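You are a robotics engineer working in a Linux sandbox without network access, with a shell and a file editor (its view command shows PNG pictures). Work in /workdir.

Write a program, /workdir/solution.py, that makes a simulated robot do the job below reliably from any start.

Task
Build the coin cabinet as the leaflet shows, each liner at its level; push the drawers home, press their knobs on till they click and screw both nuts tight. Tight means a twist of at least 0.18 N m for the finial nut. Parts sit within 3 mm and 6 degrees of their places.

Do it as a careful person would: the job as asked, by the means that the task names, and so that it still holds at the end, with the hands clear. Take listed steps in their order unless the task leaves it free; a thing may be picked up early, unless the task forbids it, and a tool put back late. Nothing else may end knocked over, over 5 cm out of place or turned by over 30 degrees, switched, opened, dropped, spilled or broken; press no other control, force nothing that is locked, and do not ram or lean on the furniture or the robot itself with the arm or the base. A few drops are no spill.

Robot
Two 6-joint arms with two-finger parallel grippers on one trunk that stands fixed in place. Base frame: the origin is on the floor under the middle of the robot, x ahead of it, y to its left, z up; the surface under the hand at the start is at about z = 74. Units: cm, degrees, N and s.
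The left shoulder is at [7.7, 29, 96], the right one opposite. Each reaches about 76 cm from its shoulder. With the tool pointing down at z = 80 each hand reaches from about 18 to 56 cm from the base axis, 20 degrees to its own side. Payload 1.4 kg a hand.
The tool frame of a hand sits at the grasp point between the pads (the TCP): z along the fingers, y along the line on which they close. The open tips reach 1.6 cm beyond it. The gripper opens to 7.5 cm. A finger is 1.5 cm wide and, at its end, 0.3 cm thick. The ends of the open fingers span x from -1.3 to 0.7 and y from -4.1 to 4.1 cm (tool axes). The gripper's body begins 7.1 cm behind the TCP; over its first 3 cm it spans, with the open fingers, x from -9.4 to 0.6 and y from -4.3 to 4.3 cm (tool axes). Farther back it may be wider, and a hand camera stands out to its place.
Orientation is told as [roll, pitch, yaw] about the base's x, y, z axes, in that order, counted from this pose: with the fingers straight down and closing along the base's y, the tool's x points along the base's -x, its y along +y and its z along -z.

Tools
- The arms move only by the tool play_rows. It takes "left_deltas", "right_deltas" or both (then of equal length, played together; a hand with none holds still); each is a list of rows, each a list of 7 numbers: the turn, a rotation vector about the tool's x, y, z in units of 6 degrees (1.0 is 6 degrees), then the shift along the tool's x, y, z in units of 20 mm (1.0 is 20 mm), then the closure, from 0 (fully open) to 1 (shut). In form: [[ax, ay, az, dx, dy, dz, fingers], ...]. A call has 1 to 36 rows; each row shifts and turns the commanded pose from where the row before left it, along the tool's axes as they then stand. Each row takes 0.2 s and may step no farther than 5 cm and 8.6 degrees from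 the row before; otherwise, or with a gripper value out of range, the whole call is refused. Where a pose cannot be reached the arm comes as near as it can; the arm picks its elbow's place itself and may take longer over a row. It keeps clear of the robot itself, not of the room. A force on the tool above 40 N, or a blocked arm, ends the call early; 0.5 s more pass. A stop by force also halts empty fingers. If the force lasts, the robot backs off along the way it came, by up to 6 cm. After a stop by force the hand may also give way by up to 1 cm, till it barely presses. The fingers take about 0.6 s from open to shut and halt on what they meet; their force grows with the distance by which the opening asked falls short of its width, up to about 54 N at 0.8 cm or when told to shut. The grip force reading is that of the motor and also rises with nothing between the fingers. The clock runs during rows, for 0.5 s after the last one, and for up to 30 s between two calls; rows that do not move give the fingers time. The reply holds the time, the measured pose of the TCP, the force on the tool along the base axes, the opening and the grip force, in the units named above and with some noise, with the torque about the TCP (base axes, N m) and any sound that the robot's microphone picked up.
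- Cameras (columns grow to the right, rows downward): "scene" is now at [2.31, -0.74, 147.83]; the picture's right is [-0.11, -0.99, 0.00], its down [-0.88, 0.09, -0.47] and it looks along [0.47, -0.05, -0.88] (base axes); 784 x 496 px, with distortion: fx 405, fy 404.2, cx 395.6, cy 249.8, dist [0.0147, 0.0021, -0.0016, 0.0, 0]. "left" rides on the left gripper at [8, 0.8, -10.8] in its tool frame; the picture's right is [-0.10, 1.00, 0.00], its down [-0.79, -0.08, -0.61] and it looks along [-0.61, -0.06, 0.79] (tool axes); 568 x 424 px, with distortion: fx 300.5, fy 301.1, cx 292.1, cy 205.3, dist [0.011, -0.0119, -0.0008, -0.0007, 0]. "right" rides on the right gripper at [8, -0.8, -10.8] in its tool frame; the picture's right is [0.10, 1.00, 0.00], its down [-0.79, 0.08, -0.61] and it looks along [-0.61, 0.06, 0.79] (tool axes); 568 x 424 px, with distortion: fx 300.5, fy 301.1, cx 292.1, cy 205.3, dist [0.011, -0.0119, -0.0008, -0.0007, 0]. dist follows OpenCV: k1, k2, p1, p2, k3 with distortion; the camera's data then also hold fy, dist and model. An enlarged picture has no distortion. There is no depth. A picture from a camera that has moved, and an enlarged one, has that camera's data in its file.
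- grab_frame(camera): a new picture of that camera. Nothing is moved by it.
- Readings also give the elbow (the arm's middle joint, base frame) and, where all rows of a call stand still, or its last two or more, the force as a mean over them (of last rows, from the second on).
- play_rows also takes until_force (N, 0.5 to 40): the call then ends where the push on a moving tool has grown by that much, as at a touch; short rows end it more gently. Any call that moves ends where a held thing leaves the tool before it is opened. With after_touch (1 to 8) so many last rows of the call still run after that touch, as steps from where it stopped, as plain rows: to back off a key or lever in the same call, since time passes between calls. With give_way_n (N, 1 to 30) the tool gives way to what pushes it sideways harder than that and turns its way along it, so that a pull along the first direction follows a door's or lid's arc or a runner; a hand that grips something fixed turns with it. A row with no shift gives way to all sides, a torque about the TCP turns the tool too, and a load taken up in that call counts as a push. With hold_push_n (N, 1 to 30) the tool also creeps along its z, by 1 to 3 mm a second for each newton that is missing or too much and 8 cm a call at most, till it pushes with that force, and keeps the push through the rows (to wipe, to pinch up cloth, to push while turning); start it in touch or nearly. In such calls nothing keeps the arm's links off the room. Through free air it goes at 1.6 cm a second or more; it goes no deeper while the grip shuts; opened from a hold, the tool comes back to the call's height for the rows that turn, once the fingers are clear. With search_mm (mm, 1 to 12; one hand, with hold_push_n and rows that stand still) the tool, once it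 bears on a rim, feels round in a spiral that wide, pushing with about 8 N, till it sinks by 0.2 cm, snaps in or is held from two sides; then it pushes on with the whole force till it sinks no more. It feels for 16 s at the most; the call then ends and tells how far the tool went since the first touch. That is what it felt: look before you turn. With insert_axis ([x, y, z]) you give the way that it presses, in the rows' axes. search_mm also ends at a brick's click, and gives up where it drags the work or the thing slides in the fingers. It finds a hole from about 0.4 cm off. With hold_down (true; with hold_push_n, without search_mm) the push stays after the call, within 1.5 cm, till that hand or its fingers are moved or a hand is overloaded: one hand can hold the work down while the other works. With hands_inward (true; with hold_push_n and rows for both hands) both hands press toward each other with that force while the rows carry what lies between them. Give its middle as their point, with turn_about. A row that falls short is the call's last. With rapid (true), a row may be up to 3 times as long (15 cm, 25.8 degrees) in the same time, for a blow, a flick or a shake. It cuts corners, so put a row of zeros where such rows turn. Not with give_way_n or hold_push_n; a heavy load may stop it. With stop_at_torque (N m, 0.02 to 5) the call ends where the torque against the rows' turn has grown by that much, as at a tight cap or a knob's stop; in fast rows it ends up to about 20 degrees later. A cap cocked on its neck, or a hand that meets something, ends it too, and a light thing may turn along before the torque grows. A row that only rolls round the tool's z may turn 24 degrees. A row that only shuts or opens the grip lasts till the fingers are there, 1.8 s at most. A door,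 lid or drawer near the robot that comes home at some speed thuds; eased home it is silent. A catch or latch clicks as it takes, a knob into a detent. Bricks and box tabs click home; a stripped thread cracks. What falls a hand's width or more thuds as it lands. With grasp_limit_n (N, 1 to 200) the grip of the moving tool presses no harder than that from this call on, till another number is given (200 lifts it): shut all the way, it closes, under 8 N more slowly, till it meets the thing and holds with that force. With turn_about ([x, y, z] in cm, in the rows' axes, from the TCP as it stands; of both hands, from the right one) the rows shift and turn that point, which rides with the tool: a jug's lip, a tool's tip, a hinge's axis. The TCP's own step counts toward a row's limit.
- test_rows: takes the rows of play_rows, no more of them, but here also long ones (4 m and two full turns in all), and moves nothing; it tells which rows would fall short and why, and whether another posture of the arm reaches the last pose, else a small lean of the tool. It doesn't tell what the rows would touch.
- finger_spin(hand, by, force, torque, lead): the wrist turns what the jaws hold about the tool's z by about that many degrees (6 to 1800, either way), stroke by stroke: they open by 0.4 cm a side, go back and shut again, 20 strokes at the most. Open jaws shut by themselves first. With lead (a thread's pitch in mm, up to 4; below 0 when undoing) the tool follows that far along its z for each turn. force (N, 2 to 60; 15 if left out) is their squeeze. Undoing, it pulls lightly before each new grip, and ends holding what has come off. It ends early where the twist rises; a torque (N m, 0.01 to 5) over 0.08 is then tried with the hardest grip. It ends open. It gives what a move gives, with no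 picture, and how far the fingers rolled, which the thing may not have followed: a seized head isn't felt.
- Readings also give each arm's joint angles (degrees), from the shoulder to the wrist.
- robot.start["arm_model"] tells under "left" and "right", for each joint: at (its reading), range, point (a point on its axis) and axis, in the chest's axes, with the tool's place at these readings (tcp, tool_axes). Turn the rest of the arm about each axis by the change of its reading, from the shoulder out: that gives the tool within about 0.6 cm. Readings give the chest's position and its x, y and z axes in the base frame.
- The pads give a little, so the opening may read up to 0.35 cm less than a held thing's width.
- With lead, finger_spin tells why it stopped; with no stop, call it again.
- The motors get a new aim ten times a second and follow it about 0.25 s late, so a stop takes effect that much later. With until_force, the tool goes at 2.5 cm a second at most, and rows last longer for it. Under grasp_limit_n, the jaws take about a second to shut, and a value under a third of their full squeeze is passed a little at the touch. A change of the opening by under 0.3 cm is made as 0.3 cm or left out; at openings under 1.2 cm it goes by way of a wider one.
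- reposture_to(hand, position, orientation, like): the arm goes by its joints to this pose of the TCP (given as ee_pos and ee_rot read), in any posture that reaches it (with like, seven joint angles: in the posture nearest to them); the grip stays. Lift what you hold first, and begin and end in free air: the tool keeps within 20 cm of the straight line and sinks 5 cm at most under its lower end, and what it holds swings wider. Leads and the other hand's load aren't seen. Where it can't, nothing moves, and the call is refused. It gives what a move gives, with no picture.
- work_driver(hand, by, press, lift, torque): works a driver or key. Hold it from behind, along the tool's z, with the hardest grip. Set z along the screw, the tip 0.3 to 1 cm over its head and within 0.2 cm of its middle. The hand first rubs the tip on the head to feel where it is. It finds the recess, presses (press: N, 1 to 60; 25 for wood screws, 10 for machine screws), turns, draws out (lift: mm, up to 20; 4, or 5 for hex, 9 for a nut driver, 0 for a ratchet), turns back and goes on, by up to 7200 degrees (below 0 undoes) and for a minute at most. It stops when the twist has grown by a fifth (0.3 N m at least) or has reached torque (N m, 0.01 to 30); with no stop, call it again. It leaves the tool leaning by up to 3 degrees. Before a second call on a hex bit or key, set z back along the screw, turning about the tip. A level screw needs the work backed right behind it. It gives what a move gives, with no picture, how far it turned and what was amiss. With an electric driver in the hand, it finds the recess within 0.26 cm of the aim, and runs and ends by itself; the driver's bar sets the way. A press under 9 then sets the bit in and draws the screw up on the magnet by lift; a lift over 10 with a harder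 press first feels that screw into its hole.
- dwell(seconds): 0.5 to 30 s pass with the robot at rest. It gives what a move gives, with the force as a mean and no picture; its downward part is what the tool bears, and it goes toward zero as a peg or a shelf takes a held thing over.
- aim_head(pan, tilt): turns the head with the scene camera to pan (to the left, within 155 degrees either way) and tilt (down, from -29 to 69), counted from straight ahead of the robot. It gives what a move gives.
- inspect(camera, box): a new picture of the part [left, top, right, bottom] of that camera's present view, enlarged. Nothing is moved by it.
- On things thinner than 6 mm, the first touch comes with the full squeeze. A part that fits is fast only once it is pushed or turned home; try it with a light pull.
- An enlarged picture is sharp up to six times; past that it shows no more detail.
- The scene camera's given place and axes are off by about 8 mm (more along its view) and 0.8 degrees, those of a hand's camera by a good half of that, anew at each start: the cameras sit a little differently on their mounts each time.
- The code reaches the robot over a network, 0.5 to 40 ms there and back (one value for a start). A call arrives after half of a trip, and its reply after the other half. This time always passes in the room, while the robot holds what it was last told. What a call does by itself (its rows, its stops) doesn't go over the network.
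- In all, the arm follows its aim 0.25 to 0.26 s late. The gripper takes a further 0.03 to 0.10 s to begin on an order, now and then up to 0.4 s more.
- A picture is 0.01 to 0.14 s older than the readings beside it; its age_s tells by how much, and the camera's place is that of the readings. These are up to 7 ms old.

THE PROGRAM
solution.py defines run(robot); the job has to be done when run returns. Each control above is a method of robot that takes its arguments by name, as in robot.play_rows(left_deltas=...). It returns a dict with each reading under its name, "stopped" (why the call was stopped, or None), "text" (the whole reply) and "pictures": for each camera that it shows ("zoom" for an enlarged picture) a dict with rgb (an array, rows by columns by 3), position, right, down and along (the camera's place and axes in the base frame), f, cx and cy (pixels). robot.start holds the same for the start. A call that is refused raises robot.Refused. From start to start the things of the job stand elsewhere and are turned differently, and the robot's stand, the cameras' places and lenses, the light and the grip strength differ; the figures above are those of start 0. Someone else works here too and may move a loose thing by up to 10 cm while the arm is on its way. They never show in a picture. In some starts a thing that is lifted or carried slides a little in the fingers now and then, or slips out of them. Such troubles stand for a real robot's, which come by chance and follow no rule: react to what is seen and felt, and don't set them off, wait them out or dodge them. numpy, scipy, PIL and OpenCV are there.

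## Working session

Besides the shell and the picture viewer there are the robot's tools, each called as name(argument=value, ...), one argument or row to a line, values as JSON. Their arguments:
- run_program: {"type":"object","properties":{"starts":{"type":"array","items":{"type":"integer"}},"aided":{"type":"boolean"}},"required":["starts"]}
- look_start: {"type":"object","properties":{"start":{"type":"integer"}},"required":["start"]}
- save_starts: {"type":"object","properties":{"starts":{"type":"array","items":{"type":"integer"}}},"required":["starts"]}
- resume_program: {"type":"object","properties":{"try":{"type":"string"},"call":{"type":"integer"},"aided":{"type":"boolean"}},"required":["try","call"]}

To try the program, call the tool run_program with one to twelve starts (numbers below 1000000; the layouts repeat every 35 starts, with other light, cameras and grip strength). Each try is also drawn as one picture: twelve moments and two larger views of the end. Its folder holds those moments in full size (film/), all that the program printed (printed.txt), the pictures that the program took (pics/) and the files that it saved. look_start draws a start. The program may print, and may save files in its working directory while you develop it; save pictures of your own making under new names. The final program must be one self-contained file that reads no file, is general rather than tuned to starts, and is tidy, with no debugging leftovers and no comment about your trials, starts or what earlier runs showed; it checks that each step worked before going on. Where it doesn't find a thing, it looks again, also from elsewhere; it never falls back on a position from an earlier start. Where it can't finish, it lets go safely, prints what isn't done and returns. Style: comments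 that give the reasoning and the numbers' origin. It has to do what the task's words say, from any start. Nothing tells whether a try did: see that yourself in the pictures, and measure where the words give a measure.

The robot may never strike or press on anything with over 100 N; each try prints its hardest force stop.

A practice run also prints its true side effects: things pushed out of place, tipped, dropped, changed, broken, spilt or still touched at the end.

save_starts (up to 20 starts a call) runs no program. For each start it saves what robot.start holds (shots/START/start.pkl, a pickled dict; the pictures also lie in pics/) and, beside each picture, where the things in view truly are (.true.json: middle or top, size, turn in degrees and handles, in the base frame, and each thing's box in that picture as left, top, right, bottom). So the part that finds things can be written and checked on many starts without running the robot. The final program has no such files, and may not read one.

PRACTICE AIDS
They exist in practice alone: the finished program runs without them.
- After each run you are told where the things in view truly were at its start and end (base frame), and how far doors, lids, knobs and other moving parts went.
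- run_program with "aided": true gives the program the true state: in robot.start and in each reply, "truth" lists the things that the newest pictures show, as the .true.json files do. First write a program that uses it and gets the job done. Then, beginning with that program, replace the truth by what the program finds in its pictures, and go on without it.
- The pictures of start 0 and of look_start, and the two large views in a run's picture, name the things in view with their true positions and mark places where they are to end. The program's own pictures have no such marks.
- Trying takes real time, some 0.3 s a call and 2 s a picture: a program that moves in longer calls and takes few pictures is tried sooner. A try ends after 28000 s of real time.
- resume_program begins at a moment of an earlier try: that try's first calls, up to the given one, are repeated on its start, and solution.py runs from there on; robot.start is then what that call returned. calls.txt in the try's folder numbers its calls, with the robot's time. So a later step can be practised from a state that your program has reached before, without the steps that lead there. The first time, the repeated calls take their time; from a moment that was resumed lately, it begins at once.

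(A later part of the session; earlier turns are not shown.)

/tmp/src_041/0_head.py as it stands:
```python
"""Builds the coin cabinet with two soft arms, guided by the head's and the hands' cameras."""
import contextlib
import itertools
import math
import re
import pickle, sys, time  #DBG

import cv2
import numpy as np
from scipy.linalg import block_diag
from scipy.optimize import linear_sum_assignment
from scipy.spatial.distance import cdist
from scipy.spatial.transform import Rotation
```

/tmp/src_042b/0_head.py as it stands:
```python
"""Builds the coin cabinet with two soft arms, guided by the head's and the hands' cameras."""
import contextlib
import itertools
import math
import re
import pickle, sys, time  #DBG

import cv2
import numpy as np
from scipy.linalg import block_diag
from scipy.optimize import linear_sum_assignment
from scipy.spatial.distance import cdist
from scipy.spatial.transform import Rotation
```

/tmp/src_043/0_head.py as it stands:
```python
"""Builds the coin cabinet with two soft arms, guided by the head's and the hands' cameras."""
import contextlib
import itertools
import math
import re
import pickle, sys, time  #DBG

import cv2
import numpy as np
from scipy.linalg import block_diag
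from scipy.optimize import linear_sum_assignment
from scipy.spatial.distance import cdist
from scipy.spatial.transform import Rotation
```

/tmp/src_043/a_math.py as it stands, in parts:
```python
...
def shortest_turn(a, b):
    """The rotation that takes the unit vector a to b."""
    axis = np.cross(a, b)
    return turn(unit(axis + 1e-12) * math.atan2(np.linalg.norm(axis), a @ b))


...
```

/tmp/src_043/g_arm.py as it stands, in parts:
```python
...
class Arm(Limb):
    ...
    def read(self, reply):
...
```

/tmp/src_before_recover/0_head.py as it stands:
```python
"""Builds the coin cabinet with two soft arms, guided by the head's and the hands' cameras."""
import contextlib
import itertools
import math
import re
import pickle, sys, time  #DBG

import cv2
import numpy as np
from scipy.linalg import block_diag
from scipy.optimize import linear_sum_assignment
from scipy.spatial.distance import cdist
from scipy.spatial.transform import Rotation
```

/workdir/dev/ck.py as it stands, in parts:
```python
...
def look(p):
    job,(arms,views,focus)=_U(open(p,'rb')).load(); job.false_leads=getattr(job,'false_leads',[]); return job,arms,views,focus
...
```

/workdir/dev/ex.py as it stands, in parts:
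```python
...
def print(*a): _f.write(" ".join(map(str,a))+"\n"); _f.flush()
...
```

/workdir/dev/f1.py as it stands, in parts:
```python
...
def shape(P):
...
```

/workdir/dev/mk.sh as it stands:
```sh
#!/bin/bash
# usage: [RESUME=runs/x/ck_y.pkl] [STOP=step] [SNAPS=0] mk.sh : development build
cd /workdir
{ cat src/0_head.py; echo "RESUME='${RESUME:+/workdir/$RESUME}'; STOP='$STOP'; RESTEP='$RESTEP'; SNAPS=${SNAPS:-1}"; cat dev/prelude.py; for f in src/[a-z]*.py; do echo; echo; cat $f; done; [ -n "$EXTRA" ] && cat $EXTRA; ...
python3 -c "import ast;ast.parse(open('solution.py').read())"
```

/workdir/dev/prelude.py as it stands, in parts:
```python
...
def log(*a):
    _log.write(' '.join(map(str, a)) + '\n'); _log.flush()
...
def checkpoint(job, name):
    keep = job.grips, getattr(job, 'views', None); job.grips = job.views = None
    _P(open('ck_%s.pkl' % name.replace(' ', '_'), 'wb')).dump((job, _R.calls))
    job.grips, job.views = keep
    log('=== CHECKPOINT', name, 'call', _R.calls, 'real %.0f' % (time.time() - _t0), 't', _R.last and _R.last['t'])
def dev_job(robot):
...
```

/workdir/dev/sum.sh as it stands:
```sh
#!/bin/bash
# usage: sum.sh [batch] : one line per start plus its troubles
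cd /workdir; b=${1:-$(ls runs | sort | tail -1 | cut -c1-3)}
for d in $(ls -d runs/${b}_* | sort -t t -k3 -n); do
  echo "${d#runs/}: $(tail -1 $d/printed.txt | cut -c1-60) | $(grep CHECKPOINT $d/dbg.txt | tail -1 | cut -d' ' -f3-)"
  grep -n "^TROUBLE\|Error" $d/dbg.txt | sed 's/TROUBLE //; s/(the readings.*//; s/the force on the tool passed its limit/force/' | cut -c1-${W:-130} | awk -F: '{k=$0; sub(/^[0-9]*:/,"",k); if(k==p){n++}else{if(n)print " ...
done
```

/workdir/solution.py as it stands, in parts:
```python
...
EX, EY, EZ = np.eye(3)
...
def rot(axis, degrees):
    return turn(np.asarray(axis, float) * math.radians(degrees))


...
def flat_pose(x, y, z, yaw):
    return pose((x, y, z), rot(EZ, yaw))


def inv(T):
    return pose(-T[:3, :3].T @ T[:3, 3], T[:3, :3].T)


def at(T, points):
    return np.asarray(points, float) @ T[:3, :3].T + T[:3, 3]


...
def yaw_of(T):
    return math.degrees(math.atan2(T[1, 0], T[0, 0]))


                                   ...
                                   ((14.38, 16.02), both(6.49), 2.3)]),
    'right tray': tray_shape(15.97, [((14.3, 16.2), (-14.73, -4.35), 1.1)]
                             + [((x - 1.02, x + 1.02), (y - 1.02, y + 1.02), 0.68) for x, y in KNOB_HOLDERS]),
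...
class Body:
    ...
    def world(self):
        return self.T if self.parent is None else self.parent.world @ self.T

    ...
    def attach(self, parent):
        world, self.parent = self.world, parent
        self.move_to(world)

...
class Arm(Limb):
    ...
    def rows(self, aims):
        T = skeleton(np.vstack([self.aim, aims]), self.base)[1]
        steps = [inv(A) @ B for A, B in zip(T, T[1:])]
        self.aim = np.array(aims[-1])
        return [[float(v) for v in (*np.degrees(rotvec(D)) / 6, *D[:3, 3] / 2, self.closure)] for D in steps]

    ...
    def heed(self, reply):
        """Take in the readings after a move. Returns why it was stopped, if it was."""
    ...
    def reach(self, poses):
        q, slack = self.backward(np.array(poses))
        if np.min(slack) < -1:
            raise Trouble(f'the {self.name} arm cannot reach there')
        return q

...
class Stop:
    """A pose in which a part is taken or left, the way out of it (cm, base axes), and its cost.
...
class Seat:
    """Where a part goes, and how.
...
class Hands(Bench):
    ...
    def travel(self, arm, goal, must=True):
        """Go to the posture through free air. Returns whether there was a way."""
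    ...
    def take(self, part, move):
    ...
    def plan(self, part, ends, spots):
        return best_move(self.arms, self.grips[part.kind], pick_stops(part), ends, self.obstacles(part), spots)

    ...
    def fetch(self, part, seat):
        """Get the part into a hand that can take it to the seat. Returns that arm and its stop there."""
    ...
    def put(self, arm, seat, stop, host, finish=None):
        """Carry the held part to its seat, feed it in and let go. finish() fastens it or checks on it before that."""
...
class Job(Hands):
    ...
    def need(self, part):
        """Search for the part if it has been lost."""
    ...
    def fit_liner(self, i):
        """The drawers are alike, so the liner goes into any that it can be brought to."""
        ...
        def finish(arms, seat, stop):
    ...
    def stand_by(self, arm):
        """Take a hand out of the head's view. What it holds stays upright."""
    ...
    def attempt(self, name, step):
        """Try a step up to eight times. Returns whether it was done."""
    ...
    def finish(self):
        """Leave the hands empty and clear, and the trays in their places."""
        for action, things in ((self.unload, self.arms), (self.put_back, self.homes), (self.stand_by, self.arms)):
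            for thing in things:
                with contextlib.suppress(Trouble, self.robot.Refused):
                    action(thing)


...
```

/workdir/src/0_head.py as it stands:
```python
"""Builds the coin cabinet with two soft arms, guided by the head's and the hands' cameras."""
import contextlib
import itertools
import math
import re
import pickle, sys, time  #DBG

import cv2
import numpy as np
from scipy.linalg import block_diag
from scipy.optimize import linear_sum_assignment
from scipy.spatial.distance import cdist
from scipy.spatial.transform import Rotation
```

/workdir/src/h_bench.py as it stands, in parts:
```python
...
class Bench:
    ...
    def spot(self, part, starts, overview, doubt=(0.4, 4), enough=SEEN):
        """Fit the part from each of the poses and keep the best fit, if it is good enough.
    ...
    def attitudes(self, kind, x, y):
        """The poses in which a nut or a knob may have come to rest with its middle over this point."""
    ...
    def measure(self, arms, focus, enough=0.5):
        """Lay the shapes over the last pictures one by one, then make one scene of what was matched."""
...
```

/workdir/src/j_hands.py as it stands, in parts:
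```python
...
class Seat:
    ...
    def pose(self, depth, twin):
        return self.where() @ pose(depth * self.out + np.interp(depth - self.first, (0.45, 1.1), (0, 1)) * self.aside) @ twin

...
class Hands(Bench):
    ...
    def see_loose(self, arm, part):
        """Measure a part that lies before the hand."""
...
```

View /workdir/v/a.jpg

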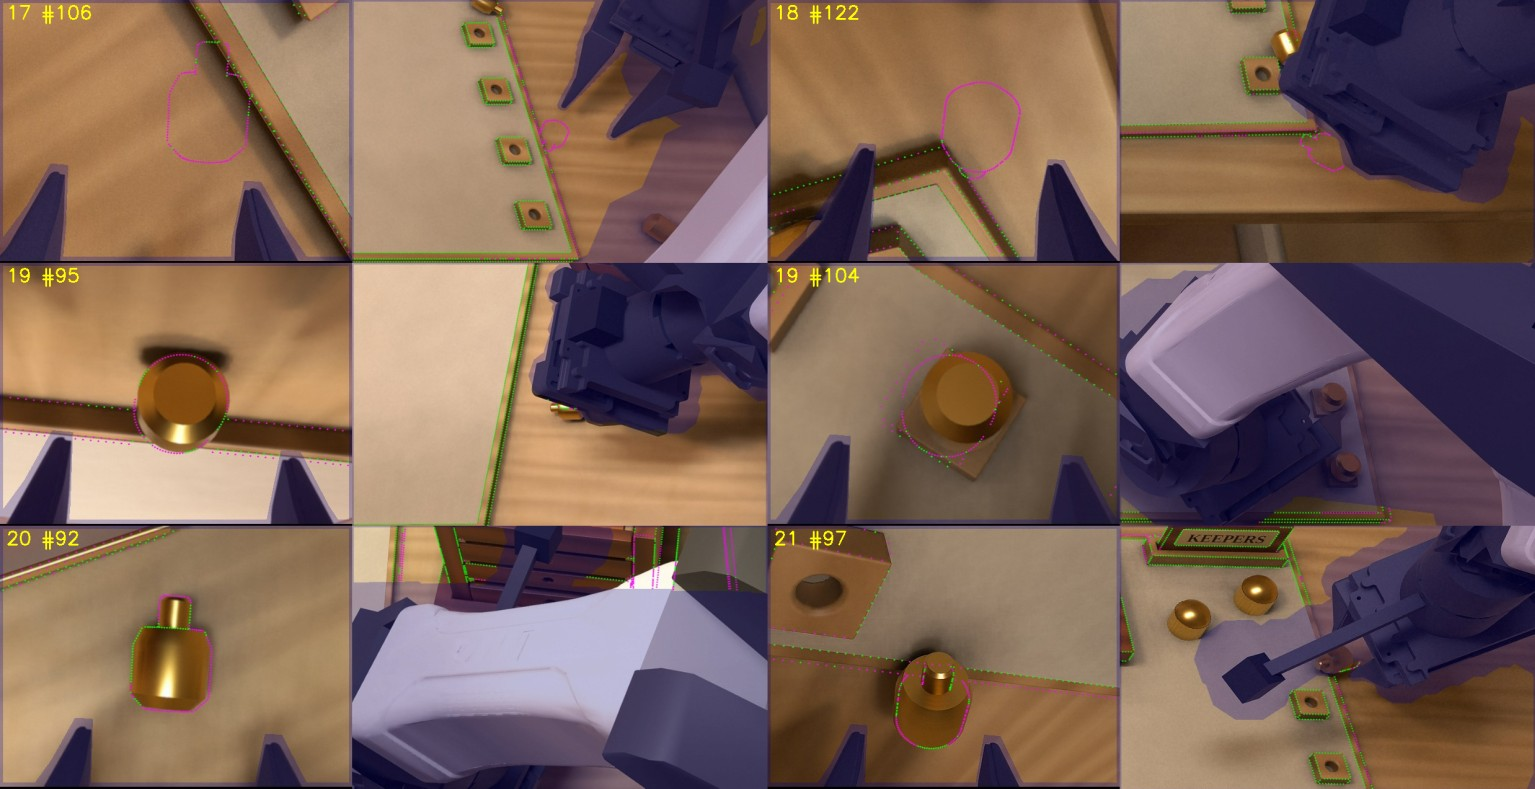

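```bash
cd /workdir; dev/pa <<'E'
@@ j_
<<<<
        # Half of a small round outline finds some edge in any attitude, so more is asked of it.
…                self.false_leads.append(point)
====
        # Half of a small round outline finds some edge in any attitude, so a fit that is less than good has to beat the others.
        elif not (seen := self.look([arm], focus, around, around, 0.78)):
            point, R = part.middle, part.T[:3, :3]
            self.measure([arm], {})
            if not self.spot(part, [part.T, *self.attitudes(part.kind, *point[:2])], None, (0.4, 8), 0.58):
                self.false_leads.append(point)
            elif part.T[:3, 2] @ R[:, 2] > math.cos(math.radians(15)):
                part.T, seen = pose(part.T[:3, 3], shortest_turn(R[:, 2], part.T[:3, 2]) @ R), True
>>>>
E
cat > /tmp/t.py <<'E'
exec(open('/workdir/dev/ck.py').read())
import time
k=log
for run,n in (('17',106),('18',122),('19',95),('19',102),('19',104),('19',140),('19',179),('20',92),('21',97),('16',148),('16',156),('16',146)):
    J,arms,views,focus=look(f'runs/043_start{run}/s/{n:03d}.pkl'); p=list(focus)[0]; J.views=views
    J.look=lambda arms,focus,h,c,e: J.measure(arms,focus,e); log=lambda *a:None; T=p.T; p.share=None; t=time.time()
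    try: J.see_loose(arms[0],p); r='ok'
    except Trouble: r='TROUBLE'
    k(run,n,r,p.found,p.share and round(p.share,2),(p.T[:3,3]-T[:3,3]).round(2),p.T[:3,2].round(2),round(math.degrees(math.acos(min(1,p.T[:3,2]@T[:3,2])))),'%.1fs'%(time.time()-t))
E
python3 /tmp/t.py
```

```text
17 106 TROUBLE False None [0. 0. 0.] [ 0.77 -0.64 -0.  ] 0 3.9s
18 122 TROUBLE False None [0. 0. 0.] [-0.45 -0.89 -0.05] 0 3.1s
19 95 ok True 0.8 [-0.06 -0.04 -0.03] [ 0. -1.  0.] 0 4.5s
19 102 TROUBLE False None [0. 0. 0.] [ 0.02 -1.    0.  ] 0 5.7s
19 104 ok True None [-0.03 -0.3  -0.06] [ 0.01 -0.    1.  ] 0 0.5s
19 140 TROUBLE False None [0. 0. 0.] [-0.08 -1.    0.  ] 0 4.7s
19 179 TROUBLE False None [0. 0. 0.] [-0.2   0.98 -0.  ] 0 4.9s
20 92 ok True 0.73 [ 0.16 -0.13 -0.04] [-0.88  0.48 -0.  ] 1 3.8s
21 97 ok True 0.92 [-0.47  0.34  0.8 ] [ 0.33 -0.94 -0.01] 2 3.5s
16 148 TROUBLE True 0.93 [-0.54  0.78  0.86] [ 0.45  0.32 -0.83] 70 5.7s
16 156 TROUBLE True 0.93 [-0.34  0.72  0.81] [ 0.46  0.31 -0.83] 66 5.5s
16 146 ok True None [-0.08  0.06 -0.05] [ 0. -0.  1.] 0 0.7s
```

```bash
cd /workdir; cat dev/prelude.py | grep -n "^def \|^class " ; cat > dev/x_drop.py <<'E'


def run(robot):
    job, _ = dev_job(robot)
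    job.attempt('survey', job.prepare)
    rng = np.random.default_rng(int(abs(robot.start['left_ee_pos'][0]) * 1000))

    def drop(part, targets, scatter, height):
        for _ in range(30):
            t = targets[rng.integers(len(targets))]
            p = t.middle + np.r_[rng.normal(size=2) * scatter, 0]
            T = flat_pose(p[0], p[1], at(t.world, t.shape.corners)[:, 2].max() + height, yaw_of(part.T) + rng.uniform(-50, 50)) @ pose(R=rot(EY, rng.uniform(-25, 25) * (part.kind == 'nut') * 2))
            m = job.plan(part, [Stop(T, EZ, 0, np.eye(4))], list)
            if m and m.score > -3:
                break
        else:
            return
        job.take(part, m)
        job.travel(m.arm, m.arm.reach(T @ inv(part.T)))
        m.arm.closure = 0.3
        m.arm.heed(robot.play_rows(**{m.arm.name + '_deltas': m.arm.rows([m.arm.aim] * 4)}))
        log('DROPPED', part.name, 'over', t.name, T[:3, 3])
        part.attach(None); part.found = False; m.arm.held = None
        for a in job.arms:
            job.stand_by(a)

    for i in range(3):
        liner = job.liners[job.order[i]]
        checkpoint(job, f'drop {i}')
        others = [job.liners[c] for c in job.order[i + 1:]] + [job.top] if i != 1 else job.drawers[1:]
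        try:
            drop(liner, others, 3.0, 4)
        except Trouble as e:
            log('TROUBLE drop', e)
        ok = job.attempt(f'liner {i}', lambda: job.fit_liner(i))
        print('liner', i, ok)
    for i in range(2):
        nut = job.nuts[i]
        checkpoint(job, f'dropn {i}')
        try:
            drop(nut, [job.trays['right tray']], 4.0, 5)
        except Trouble as e:
            log('TROUBLE drop', e)

        def right():
            job.need(nut)
            log('NUT', nut.world[:3, 2])
            spots = [s for s in job.spots(nut) if s.T[2, 2] > 0.9 and 33 < s.T[0, 3] < 45 and -25 < s.T[1, 3] < 10]
            seat = Seat(lambda: spots[len(spots) // 2].T)
            arm, stop = job.fetch(nut, seat)
            job.put(arm, seat, stop, None)
        print('nut', i, job.attempt(f'nut {i}', right))
    checkpoint(job, 'end')
    job.finish()
E
EXTRA=dev/x_drop.py dev/mk.sh; python3 -m pyflakes solution.py 2>/dev/null | head
```

```text
4:def log(*a):
6:def _draw(view, bodies, blockers):
15:def snap(views, seen, things):
22:class Counted:
34:class _P(pickle.Pickler):
46:def _cls(name): return globals()[name]
48:def _view(rgb, usable):
52:def dump(job, *args):
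56:class _U(pickle.Unpickler):
58:def checkpoint(job, name):
63:def dev_job(robot):
```

run_program(
  starts=[0,1,3,4,5,6],
)

```text
start 0: the program ran to its end; ended at 533 s after 727 calls; force stops 0; side effects: none; picture: runs/044_start0/film.png
truly, at the start (base frame, cm): cabinet plinth middle [51.1, -2.7, 82.0], turned -92.0 degrees; cabinet side middle [52.9, 35.8, 80.8], turned 179.0 degrees; cabinet side middle [52.6, 17.8, 80.8], turned 179.0 degrees; cabinet back middle [58.2, 26.8, 80.5], turned -91.0 degrees; coin drawer middle [31.9, 34.6, 75.9], turned -91.0 degrees; dime liner middle [42.1, -19.7, 75.7], turned -90.0 degrees; coin drawer middle [31.7, 19.6, 75.9], turned -91.0 degrees; cent liner middle [28.6, -13.6, 75.7], turned -116.0 degrees; coin drawer middle [44.3, 34.5, 75.9], turned -91.0 degrees; nickel liner middle [42.1, -32.7, 75.7], turned -90.0 degrees; coin drawer middle [44.1, 19.5, 75.9], turned -91.0 degrees; quarter liner middle [31.3, -32.7, 75.7], turned -90.0 degrees; cabinet top middle [54.3, -22.3, 76.8], turned -90.0 degrees; name board middle [58.7, -39.0, 76.8], turned -90.0 degrees; drawer knob middle [30.6, -45.1, 75.7], turned -134.0 degrees; drawer knob middle [34.7, -42.7, 76.1], turned -90.0 degrees
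truly, at the end (base frame, cm): cabinet plinth middle [51.1, -2.7, 82.0], turned -92.0 degrees; cabinet side middle [52.9, 35.8, 80.8], turned 179.0 degrees; cabinet side middle [52.6, 17.8, 80.8], turned 179.0 degrees; cabinet back middle [58.2, 26.8, 80.5], turned -91.0 degrees; coin drawer middle [31.8, 34.6, 75.9], turned -91.0 degrees; dime liner middle [31.9, 19.7, 76.1], turned 89.0 degrees; coin drawer middle [31.7, 19.7, 75.9], turned -91.0 degrees; cent liner middle [32.0, 34.5, 76.1], turned 89.0 degrees; coin drawer middle [44.3, 34.5, 75.9], turned -91.0 degrees; nickel liner middle [51.8, -26.3, 78.7], turned 53.0 degrees; coin drawer middle [44.1, 19.5, 75.9], turned -91.0 degrees; quarter liner middle [31.3, -32.7, 75.7], turned -90.0 degrees; cabinet top middle [54.3, -22.3, 76.8], turned -90.0 degrees; name board middle [58.7, -39.0, 76.8], turned -90.0 degrees; drawer knob middle [30.7, -45.2, 75.7], turned -44.0 degrees; drawer knob middle [34.7, -42.7, 76.1], turned -90.0 degrees
liner 0 True
liner 1 True
liner 2: no hand can bring the blue liner to its place
liner 2: no hand can bring the blue liner to its place
liner 2: no hand can bring the blue liner to its place
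liner 2: no hand can bring the blue liner to its place
liner 2: no hand can bring the blue liner to its place
liner 2: no hand can bring the blue liner to its place
liner 2: no hand can bring the blue liner to its place
liner 2: no hand can bring the blue liner to its place
liner 2: no hand can bring the blue liner to its place
liner 2: no hand can bring the blue liner to its place
liner 2 False
nut 0: no hand can bring the nut 1 to its place
nut 0: no hand can bring the nut 1 to its place
nut 0: no hand can bring the nut 1 to its place
nut 0: no hand can bring the nut 1 to its place
nut 0: no hand can bring the nut 1 to its place
nut 0: no hand can bring the nut 1 to its place
nut 0: no hand can bring the nut 1 to its place
nut 0: no hand can bring the nut 1 to its place
nut 0: no hand can bring the nut 1 to its place
nut 0: no hand can bring the nut 1 to its place
nut 0 False
nut 1: no hand can bring the nut 2 to its place
nut 1: no hand can bring the nut 2 to its place
nut 1: no hand can bring the nut 2 to its place
nut 1: no hand can bring the nut 2 to its place
nut 1: no hand can bring the nut 2 to its place
nut 1: no hand can bring the nut 2 to its place
nut 1: no hand can bring the nut 2 to its place
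nut 1: no hand can bring the nut 2 to its place
nut 1: no hand can bring the nut 2 to its place
nut 1: no hand can bring the nut 2 to its place
nut 1 False

start 1: the program ran to its end; ended at 545 s after 535 calls; force stops 0; side effects: none; picture: runs/044_start1/film.png
truly, at the start (base frame, cm): cabinet plinth middle [58.1, -1.8, 82.0], turned -89.0 degrees; cabinet side middle [58.2, 36.0, 80.8], turned 180.0 degrees; cabinet side middle [58.2, 18.0, 80.8], turned -180.0 degrees; cabinet back middle [63.7, 27.0, 80.5], turned -90.0 degrees; coin drawer middle [37.3, 34.5, 75.9], turned -90.0 degrees; dime liner middle [46.2, -22.1, 75.7], turned 94.0 degrees; coin drawer middle [37.3, 19.5, 75.9], turned -90.0 degrees; cent liner middle [36.3, -19.7, 75.7], turned -90.0 degrees; coin drawer middle [49.7, 34.5, 75.9], turned -90.0 degrees; nickel liner middle [46.6, -34.8, 75.7], turned 93.0 degrees; coin drawer middle [49.7, 19.5, 75.9], turned -90.0 degrees; quarter liner middle [35.0, -34.3, 75.7], turned -107.0 degrees; cabinet top middle [59.3, -22.3, 76.8], turned -90.0 degrees; name board middle [63.7, -39.0, 76.8], turned -90.0 degrees; drawer knob middle [34.5, -42.7, 76.1], turned -90.0 degrees; drawer knob middle [39.7, -42.7, 76.1], turned -90.0 degrees
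truly, at the end (base frame, cm): cabinet plinth middle [58.1, -1.8, 82.0], turned -89.0 degrees; cabinet side middle [58.3, 36.0, 80.8], turned 180.0 degrees; cabinet side middle [58.3, 18.0, 80.8], turned 180.0 degrees; cabinet back middle [63.7, 27.0, 80.5], turned -90.0 degrees; coin drawer middle [37.3, 34.5, 75.9], turned -90.0 degrees; dime liner middle [37.6, 19.6, 76.1], turned 90.0 degrees; coin drawer middle [37.3, 19.6, 75.9], turned -90.0 degrees; cent liner middle [37.5, 34.5, 76.1], turned -90.0 degrees; coin drawer middle [49.7, 34.5, 75.9], turned -90.0 degrees; nickel liner middle [49.9, 19.6, 76.1], turned 90.0 degrees; coin drawer middle [49.7, 19.5, 75.9], turned -90.0 degrees; quarter liner middle [34.9, -34.2, 75.7], turned -107.0 degrees; cabinet top middle [59.3, -22.3, 76.8], turned -90.0 degrees; name board middle [63.7, -39.0, 76.8], turned -90.0 degrees; drawer knob middle [34.5, -42.7, 76.1], turned -90.0 degrees; drawer knob middle [39.7, -42.7, 76.1], turned -90.0 degrees
liner 0 True
liner 1 True
liner 2: the blue liner is not where or as it was
liner 2 True
nut 0: no hand can bring the nut 1 to its place
nut 0: no hand can bring the nut 1 to its place
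nut 0: no hand can bring the nut 1 to its place
nut 0: no hand can bring the nut 1 to its place
nut 0: no hand can bring the nut 1 to its place
nut 0: no hand can bring the nut 1 to its place
nut 0: no hand can bring the nut 1 to its place
nut 0: no hand can bring the nut 1 to its place
nut 0: no hand can bring the nut 1 to its place
nut 0: no hand can bring the nut 1 to its place
nut 0 False
nut 1 True

start 3: the program ran to its end; ended at 568 s after 649 calls; force stops 0; side effects: none; picture: runs/044_start3/film.png
truly, at the start (base frame, cm): cabinet plinth middle [52.6, -1.6, 82.0], turned -84.0 degrees; cabinet side middle [53.2, 36.0, 80.8], turned 180.0 degrees; cabinet side middle [53.2, 18.0, 80.8], turned -180.0 degrees; cabinet back middle [58.7, 27.0, 80.5], turned -90.0 degrees; coin drawer middle [32.3, 34.5, 75.9], turned -90.0 degrees; dime liner middle [42.1, -19.7, 75.7], turned -90.0 degrees; coin drawer middle [32.3, 19.5, 75.9], turned -90.0 degrees; cent liner middle [28.0, -14.9, 75.7], turned -6.0 degrees; coin drawer middle [44.7, 34.5, 75.9], turned -90.0 degrees; nickel liner middle [42.1, -32.7, 75.7], turned -90.0 degrees; coin drawer middle [44.7, 19.5, 75.9], turned -90.0 degrees; quarter liner middle [31.3, -32.7, 75.7], turned -90.0 degrees; cabinet top middle [54.3, -22.3, 76.8], turned -90.0 degrees; name board middle [58.7, -39.0, 76.8], turned -90.0 degrees; drawer knob middle [29.5, -42.7, 76.1], turned -90.0 degrees; drawer knob middle [35.7, -40.3, 75.7], turned 171.0 degrees
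truly, at the end (base frame, cm): cabinet plinth middle [52.6, -1.6, 82.0], turned -84.0 degrees; cabinet side middle [53.3, 36.0, 80.8], turned 180.0 degrees; cabinet side middle [53.3, 18.0, 80.8], turned 180.0 degrees; cabinet back middle [58.7, 27.0, 80.5], turned -90.0 degrees; coin drawer middle [32.3, 34.5, 75.9], turned -90.0 degrees; dime liner middle [32.5, 19.8, 76.1], turned -90.0 degrees; coin drawer middle [32.4, 19.8, 75.9], turned -90.0 degrees; cent liner middle [32.5, 34.6, 76.1], turned 90.0 degrees; coin drawer middle [44.7, 34.5, 75.9], turned -90.0 degrees; nickel liner middle [45.0, 19.5, 76.1], turned 90.0 degrees; coin drawer middle [44.8, 19.5, 75.9], turned -90.0 degrees; quarter liner middle [31.3, -32.7, 75.7], turned -90.0 degrees; cabinet top middle [54.3, -22.3, 76.8], turned -90.0 degrees; name board middle [58.7, -39.0, 76.8], turned -90.0 degrees; drawer knob middle [29.5, -42.7, 76.1], turned -90.0 degrees; drawer knob middle [35.7, -40.2, 75.7], turned 82.0 degrees
liner 0: no hand can bring the green liner to its place
liner 0: no hand can bring the green liner to its place
liner 0: no hand can bring the green liner to its place
liner 0: no hand can bring the green liner to its place
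liner 0 True
liner 1 True
liner 2: no hand can bring the blue liner to its place
liner 2: no hand can bring the blue liner to its place
liner 2: no hand can bring the blue liner to its place
liner 2: no hand can bring the blue liner to its place
liner 2: no hand can bring the blue liner to its place
liner 2 True
nut 0: no hand can bring the nut 1 to its place
nut 0: no hand can bring the nut 1 to its place
nut 0: no hand can bring the nut 1 to its place
nut 0: no hand can bring the nut 1 to its place
nut 0: no hand can bring the nut 1 to its place
nut 0: no hand can bring the nut 1 to its place
nut 0: no hand can bring the nut 1 to its place
nut 0: no hand can bring the nut 1 to its place
nut 0: no hand can bring the nut 1 to its place
nut 0: no hand can bring the nut 1 to its place
nut 0 False
nut 1 True

start 4: the program ran to its end; ended at 1656 s after 1494 calls; force stops 0; side effects: none; picture: runs/044_start4/film.png
truly, at the start (base frame, cm): cabinet plinth middle [49.1, 15.3, 82.0], turned -89.0 degrees; cabinet side middle [53.2, 51.0, 80.8], turned -180.0 degrees; cabinet side middle [53.2, 33.0, 80.8], turned -180.0 degrees; cabinet back middle [58.7, 42.0, 80.5], turned -90.0 degrees; coin drawer middle [32.3, 49.5, 75.9], turned -90.0 degrees; dime liner middle [42.1, -4.7, 75.7], turned -90.0 degrees; coin drawer middle [32.3, 34.5, 75.9], turned -90.0 degrees; cent liner middle [31.6, -0.6, 75.7], turned -75.0 degrees; coin drawer middle [44.7, 49.5, 75.9], turned -90.0 degrees; nickel liner middle [42.1, -17.7, 75.7], turned -90.0 degrees; coin drawer middle [44.7, 34.5, 75.9], turned -90.0 degrees; quarter liner middle [30.2, -17.4, 75.7], turned 24.0 degrees; cabinet top middle [54.3, -7.3, 76.8], turned -90.0 degrees; name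 board middle [58.7, -24.0, 76.8], turned -90.0 degrees; drawer knob middle [29.5, -27.7, 76.1], turned -90.0 degrees; drawer knob middle [34.7, -27.7, 76.1], turned -90.0 degrees
truly, at the end (base frame, cm): cabinet plinth middle [49.1, 15.3, 82.0], turned -89.0 degrees; cabinet side middle [53.2, 51.0, 80.8], turned -180.0 degrees; cabinet side middle [53.2, 33.0, 80.8], turned -180.0 degrees; cabinet back middle [58.7, 42.0, 80.5], turned -90.0 degrees; coin drawer middle [32.3, 49.5, 75.9], turned -90.0 degrees; dime liner middle [32.5, 34.6, 76.1], turned -90.0 degrees; coin drawer middle [32.3, 34.5, 75.9], turned -90.0 degrees; cent liner middle [32.5, 49.6, 76.1], turned 90.0 degrees; coin drawer middle [44.7, 49.5, 75.9], turned -90.0 degrees; nickel liner middle [44.8, 34.6, 76.1], turned -90.0 degrees; coin drawer middle [44.7, 34.5, 75.9], turned -90.0 degrees; quarter liner middle [30.2, -17.4, 75.7], turned 24.0 degrees; cabinet top middle [54.3, -7.2, 76.8], turned -90.0 degrees; name board middle [58.7, -24.0, 76.8], turned -90.0 degrees; drawer knob middle [29.5, -27.7, 76.1], turned -90.0 degrees; drawer knob middle [34.7, -27.7, 76.1], turned -90.0 degrees
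liner 0 True
liner 1 True
liner 2 True
nut 0: the nut 1 is not found
nut 0: no hand can bring the nut 1 to its place
nut 0: no hand can bring the nut 1 to its place
nut 0: the nut 1 is not found
nut 0: the nut 1 is not found
nut 0: the nut 1 is not found
nut 0: the nut 1 is not found
nut 0: the nut 1 is not found
nut 0: the nut 1 is not found
nut 0: the nut 1 is not found
nut 0 False
nut 1: no hand can bring the nut 2 to its place
nut 1: the nut 2 is not found
nut 1: no hand can bring the nut 2 to its place
nut 1: the nut 2 is not found
nut 1: the nut 2 is not found
nut 1: the nut 2 is not found
nut 1: the nut 2 is not found
nut 1: the nut 2 is not found
nut 1: no hand can bring the nut 2 to its place
nut 1: no hand can bring the nut 2 to its place
nut 1 False

start 5: the program ran to its end; ended at 530 s after 469 calls; force stops 0; side effects: none; picture: runs/044_start5/film.png
truly, at the start (base frame, cm): cabinet plinth middle [52.7, -3.8, 82.0], turned -88.0 degrees; cabinet side middle [53.2, 31.0, 80.8], turned -180.0 degrees; cabinet side middle [53.2, 13.0, 80.8], turned -180.0 degrees; cabinet back middle [58.7, 22.0, 80.5], turned -90.0 degrees; coin drawer middle [32.3, 29.5, 75.9], turned -90.0 degrees; dime liner middle [42.1, -24.7, 75.7], turned -90.0 degrees; coin drawer middle [32.3, 14.5, 75.9], turned -90.0 degrees; cent liner middle [31.3, -24.7, 75.7], turned -90.0 degrees; coin drawer middle [44.7, 29.5, 75.9], turned -90.0 degrees; nickel liner middle [42.1, -37.7, 75.7], turned -90.0 degrees; coin drawer middle [44.7, 14.5, 75.9], turned -90.0 degrees; quarter liner middle [31.3, -37.7, 75.7], turned -90.0 degrees; cabinet top middle [54.3, -27.3, 76.8], turned -90.0 degrees; name board middle [58.7, -44.0, 76.8], turned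 -90.0 degrees; drawer knob middle [54.4, -43.9, 75.7], turned 140.0 degrees; drawer knob middle [49.9, -44.3, 75.7], turned -69.0 degrees
truly, at the end (base frame, cm): cabinet plinth middle [52.7, -3.8, 82.0], turned -88.0 degrees; cabinet side middle [53.2, 31.0, 80.8], turned -180.0 degrees; cabinet side middle [53.2, 13.0, 80.8], turned -180.0 degrees; cabinet back middle [58.7, 22.0, 80.5], turned -90.0 degrees; coin drawer middle [32.2, 29.6, 75.9], turned -90.0 degrees; dime liner middle [32.0, 14.2, 76.1], turned -90.0 degrees; coin drawer middle [31.8, 14.2, 75.9], turned -90.0 degrees; cent liner middle [32.3, 29.6, 76.1], turned -90.0 degrees; coin drawer middle [44.7, 29.5, 75.9], turned -90.0 degrees; nickel liner middle [45.0, 14.6, 76.1], turned -90.0 degrees; coin drawer middle [44.8, 14.5, 75.9], turned -90.0 degrees; quarter liner middle [31.3, -37.7, 75.7], turned -90.0 degrees; cabinet top middle [54.3, -27.3, 76.8], turned -90.0 degrees; name board middle [58.7, -44.0, 76.8], turned -90.0 degrees; drawer knob middle [54.5, -43.8, 75.7], turned 51.0 degrees; drawer knob middle [50.0, -44.3, 75.7], turned 20.0 degrees
liner 0 True
liner 1 True
liner 2 True
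nut 0 True
nut 1 True

start 6: the program ran to its end; ended at 600 s after 551 calls; force stops 0; side effects: none; picture: runs/044_start6/film.png
truly, at the start (base frame, cm): cabinet plinth middle [51.8, 9.2, 82.0], turned -95.0 degrees; cabinet side middle [53.2, 46.0, 80.8], turned -180.0 degrees; cabinet side middle [53.2, 28.0, 80.8], turned -180.0 degrees; cabinet back middle [58.7, 37.0, 80.5], turned -90.0 degrees; coin drawer middle [32.3, 44.5, 75.9], turned -90.0 degrees; dime liner middle [41.7, -8.8, 75.7], turned -88.0 degrees; coin drawer middle [32.3, 29.5, 75.9], turned -90.0 degrees; cent liner middle [30.9, -9.2, 75.7], turned -88.0 degrees; coin drawer middle [44.7, 44.5, 75.9], turned -90.0 degrees; nickel liner middle [42.2, -21.8, 75.7], turned -88.0 degrees; coin drawer middle [44.7, 29.5, 75.9], turned -90.0 degrees; quarter liner middle [31.4, -22.2, 75.7], turned -88.0 degrees; cabinet top middle [54.0, -11.0, 76.8], turned -88.0 degrees; name board middle [59.0, -27.5, 76.8], turned -88.0 degrees; drawer knob middle [32.5, -32.0, 75.7], turned -7.0 degrees; drawer knob middle [35.1, -32.0, 76.1], turned -88.0 degrees
truly, at the end (base frame, cm): cabinet plinth middle [51.8, 9.2, 82.0], turned -95.0 degrees; cabinet side middle [53.2, 46.0, 80.8], turned -180.0 degrees; cabinet side middle [53.2, 28.0, 80.8], turned -180.0 degrees; cabinet back middle [58.7, 37.0, 80.5], turned -90.0 degrees; coin drawer middle [32.3, 44.5, 75.9], turned -90.0 degrees; dime liner middle [32.6, 29.5, 76.1], turned 90.0 degrees; coin drawer middle [32.4, 29.6, 75.9], turned -90.0 degrees; cent liner middle [32.5, 44.6, 76.1], turned 90.0 degrees; coin drawer middle [44.7, 44.5, 75.9], turned -90.0 degrees; nickel liner middle [44.7,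 29.4, 76.1], turned -90.0 degrees; coin drawer middle [44.6, 29.5, 75.9], turned -90.0 degrees; quarter liner middle [30.9, -22.1, 75.7], turned -90.0 degrees; cabinet top middle [53.7, -11.2, 76.8], turned -88.0 degrees; name board middle [59.0, -27.5, 76.8], turned -88.0 degrees; drawer knob middle [32.7, -32.0, 75.7], turned -15.0 degrees; drawer knob middle [35.1, -32.0, 76.1], turned -88.0 degrees
liner 0: the right arm cannot reach there
liner 0: the right arm fell short in row 2 (row 2: the arm is stretched; short by 0.5 cm and 1.0 degrees)
liner 0 True
liner 1 True
liner 2: no hand can bring the blue liner to its place
liner 2: no hand can bring the blue liner to its place
liner 2: no hand can bring the blue liner to its place
liner 2 True
nut 0 True
nut 1 True
```

```bash
cd /workdir; ls; ls src dev; dev/sum.sh 044 | head -150
```

```text
dev
mm.py
mont.py
pics
runs
shots
solution.py
src
start0
v
dev:
G.json
b1.py
b2.py
b3.py
b4.py
b5.py
b6.py
ck.py
d.sh
dry.sh
e0.py
e1.py
e2.py
e3.py
e4.py
e5.py
e6.py
ed.py
ex.py
f1.py
g1.py
g2.py
g3.py
geo.py
k1.py
k2.py
k3.py
kn.py
l
l1.py
l2.py
lib.py
mk.sh
p1.py
p2.py
pa
pb.py
pb2.py
pb3.py
pb4.py
prelude.py
rs.py
s1.py
sh.py
st1.py
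sum.sh
t1.py
t2.py
t3.py
t4.py
t5.py
t6.py
t7.py
t8.py
t9.py
world.py
x1.py
x2.py
x3.py
x4.py
x_drop.py

src:
0_head.py
a_math.py
b_parts.py
c_vision.py
d_kin.py
e_find.py
f_plan.py
g_arm.py
h_bench.py
i_grips.py
j_hands.py
k_job.py
y_run.py
044_start0: nut 1 False | end call 721 real 715 t 525.9
   345:liner 2 no hand can bring the blue liner to its place 
     +9
   501:nut 0 no hand can bring the nut 1 to its place 
     +9
   699:nut 1 no hand can bring the nut 2 to its place 
     +9
044_start1: nut 1 True | end call 529 real 640 t 538.4
   445:drop the blue liner is not where or as it was
   450:liner 2 the blue liner is not where or as it was 
   542:nut 0 no hand can bring the nut 1 to its place 
     +9
044_start3: nut 1 True | end call 642 real 683 t 562.4
   143:liner 0 no hand can bring the green liner to its place 
     +3
   392:liner 2 no hand can bring the blue liner to its place 
     +4
   528:nut 0 no hand can bring the nut 1 to its place 
     +9
044_start4: nut 1 False | end call 1488 real 1429 t 1652.1
   606:nut 0 the nut 1 is not found 
   677:nut 0 no hand can bring the nut 1 to its place 
     +1
   866:nut 0 the nut 1 is not found 
     +6
   1604:drop the nut 2 is not where or as it was
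   1606:nut 1 no hand can bring the nut 2 to its place 
   1719:nut 1 the nut 2 is not found 
   1791:nut 1 no hand can bring the nut 2 to its place 
   1902:nut 1 the nut 2 is not found 
     +4
   2413:nut 1 no hand can bring the nut 2 to its place 
     +1
044_start5: nut 1 True | end call 461 real 544 t 524.1
044_start6: nut 1 True | end call 543 real 609 t 592.0
   156:liner 0 the right arm cannot reach there 
   158:liner 0 the right arm fell short in row 2 (row 2: the arm is stretched; short by 0.5 cm and 1.0 degrees) 
   392:liner 2 no hand can bring the blue liner to its place 
     +2
```

```bash
cd /workdir; cat dev/x_drop.py; cat dev/mk.sh; wc src/*
```

```text
def run(robot):
    job, _ = dev_job(robot)
    job.attempt('survey', job.prepare)
    rng = np.random.default_rng(int(abs(robot.start['left_ee_pos'][0]) * 1000))

    def drop(part, targets, scatter, height):
        for _ in range(30):
            t = targets[rng.integers(len(targets))]
            p = t.middle + np.r_[rng.normal(size=2) * scatter, 0]
            T = flat_pose(p[0], p[1], at(t.world, t.shape.corners)[:, 2].max() + height, yaw_of(part.T) + rng.uniform(-50, 50)) @ pose(R=rot(EY, rng.uniform(-25, 25) * (part.kind == 'nut') * 2))
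            m = job.plan(part, [Stop(T, EZ, 0, np.eye(4))], list)
            if m and m.score > -3:
                break
        else:
            return
        job.take(part, m)
        job.travel(m.arm, m.arm.reach(T @ inv(part.T)))
        m.arm.closure = 0.3
        m.arm.heed(robot.play_rows(**{m.arm.name + '_deltas': m.arm.rows([m.arm.aim] * 4)}))
        log('DROPPED', part.name, 'over', t.name, T[:3, 3])
        part.attach(None); part.found = False; m.arm.held = None
        for a in job.arms:
            job.stand_by(a)

    for i in range(3):
        liner = job.liners[job.order[i]]
        checkpoint(job, f'drop {i}')
        others = [job.liners[c] for c in job.order[i + 1:]] + [job.top] if i != 1 else job.drawers[1:]
        try:
            drop(liner, others, 3.0, 4)
        except Trouble as e:
            log('TROUBLE drop', e)
        ok = job.attempt(f'liner {i}', lambda: job.fit_liner(i))
        print('liner', i, ok)
    for i in range(2):
        nut = job.nuts[i]
        checkpoint(job, f'dropn {i}')
        try:
            drop(nut, [job.trays['right tray']], 4.0, 5)
        except Trouble as e:
            log('TROUBLE drop', e)

        def right():
            job.need(nut)
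            log('NUT', nut.world[:3, 2])
            spots = [s for s in job.spots(nut) if s.T[2, 2] > 0.9 and 33 < s.T[0, 3] < 45 and -25 < s.T[1, 3] < 10]
            seat = Seat(lambda: spots[len(spots) // 2].T)
            arm, stop = job.fetch(nut, seat)
            job.put(arm, seat, stop, None)
        print('nut', i, job.attempt(f'nut {i}', right))
    checkpoint(job, 'end')
    job.finish()
#!/bin/bash
# usage: [RESUME=runs/x/ck_y.pkl] [STOP=step] [SNAPS=0] mk.sh : development build
cd /workdir
{ cat src/0_head.py; echo "RESUME='${RESUME:+/workdir/$RESUME}'; STOP='$STOP'; RESTEP='$RESTEP'; SNAPS=${SNAPS:-1}"; cat dev/prelude.py; for f in src/[a-z]*.py; do echo; echo; cat $f; done; [ -n "$EXTRA" ] && cat $EXTRA; } > solution.py
python3 -c "import ast;ast.parse(open('solution.py').read())"
    13     51    385 src/0_head.py
    99    347   2715 src/a_math.py
   223   1225   9414 src/b_parts.py
   299   1828  13907 src/c_vision.py
    64    554   3636 src/d_kin.py
   184   1414  11203 src/e_find.py
   197   1472  10680 src/f_plan.py
   217   1387  11279 src/g_arm.py
   390   3031  24213 src/h_bench.py
   222   1802  12264 src/i_grips.py
   545   3840  31256 src/j_hands.py
   448   2754  24370 src/k_job.py
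    21     51    592 src/y_run.py
  2922  19756 155914 total
```

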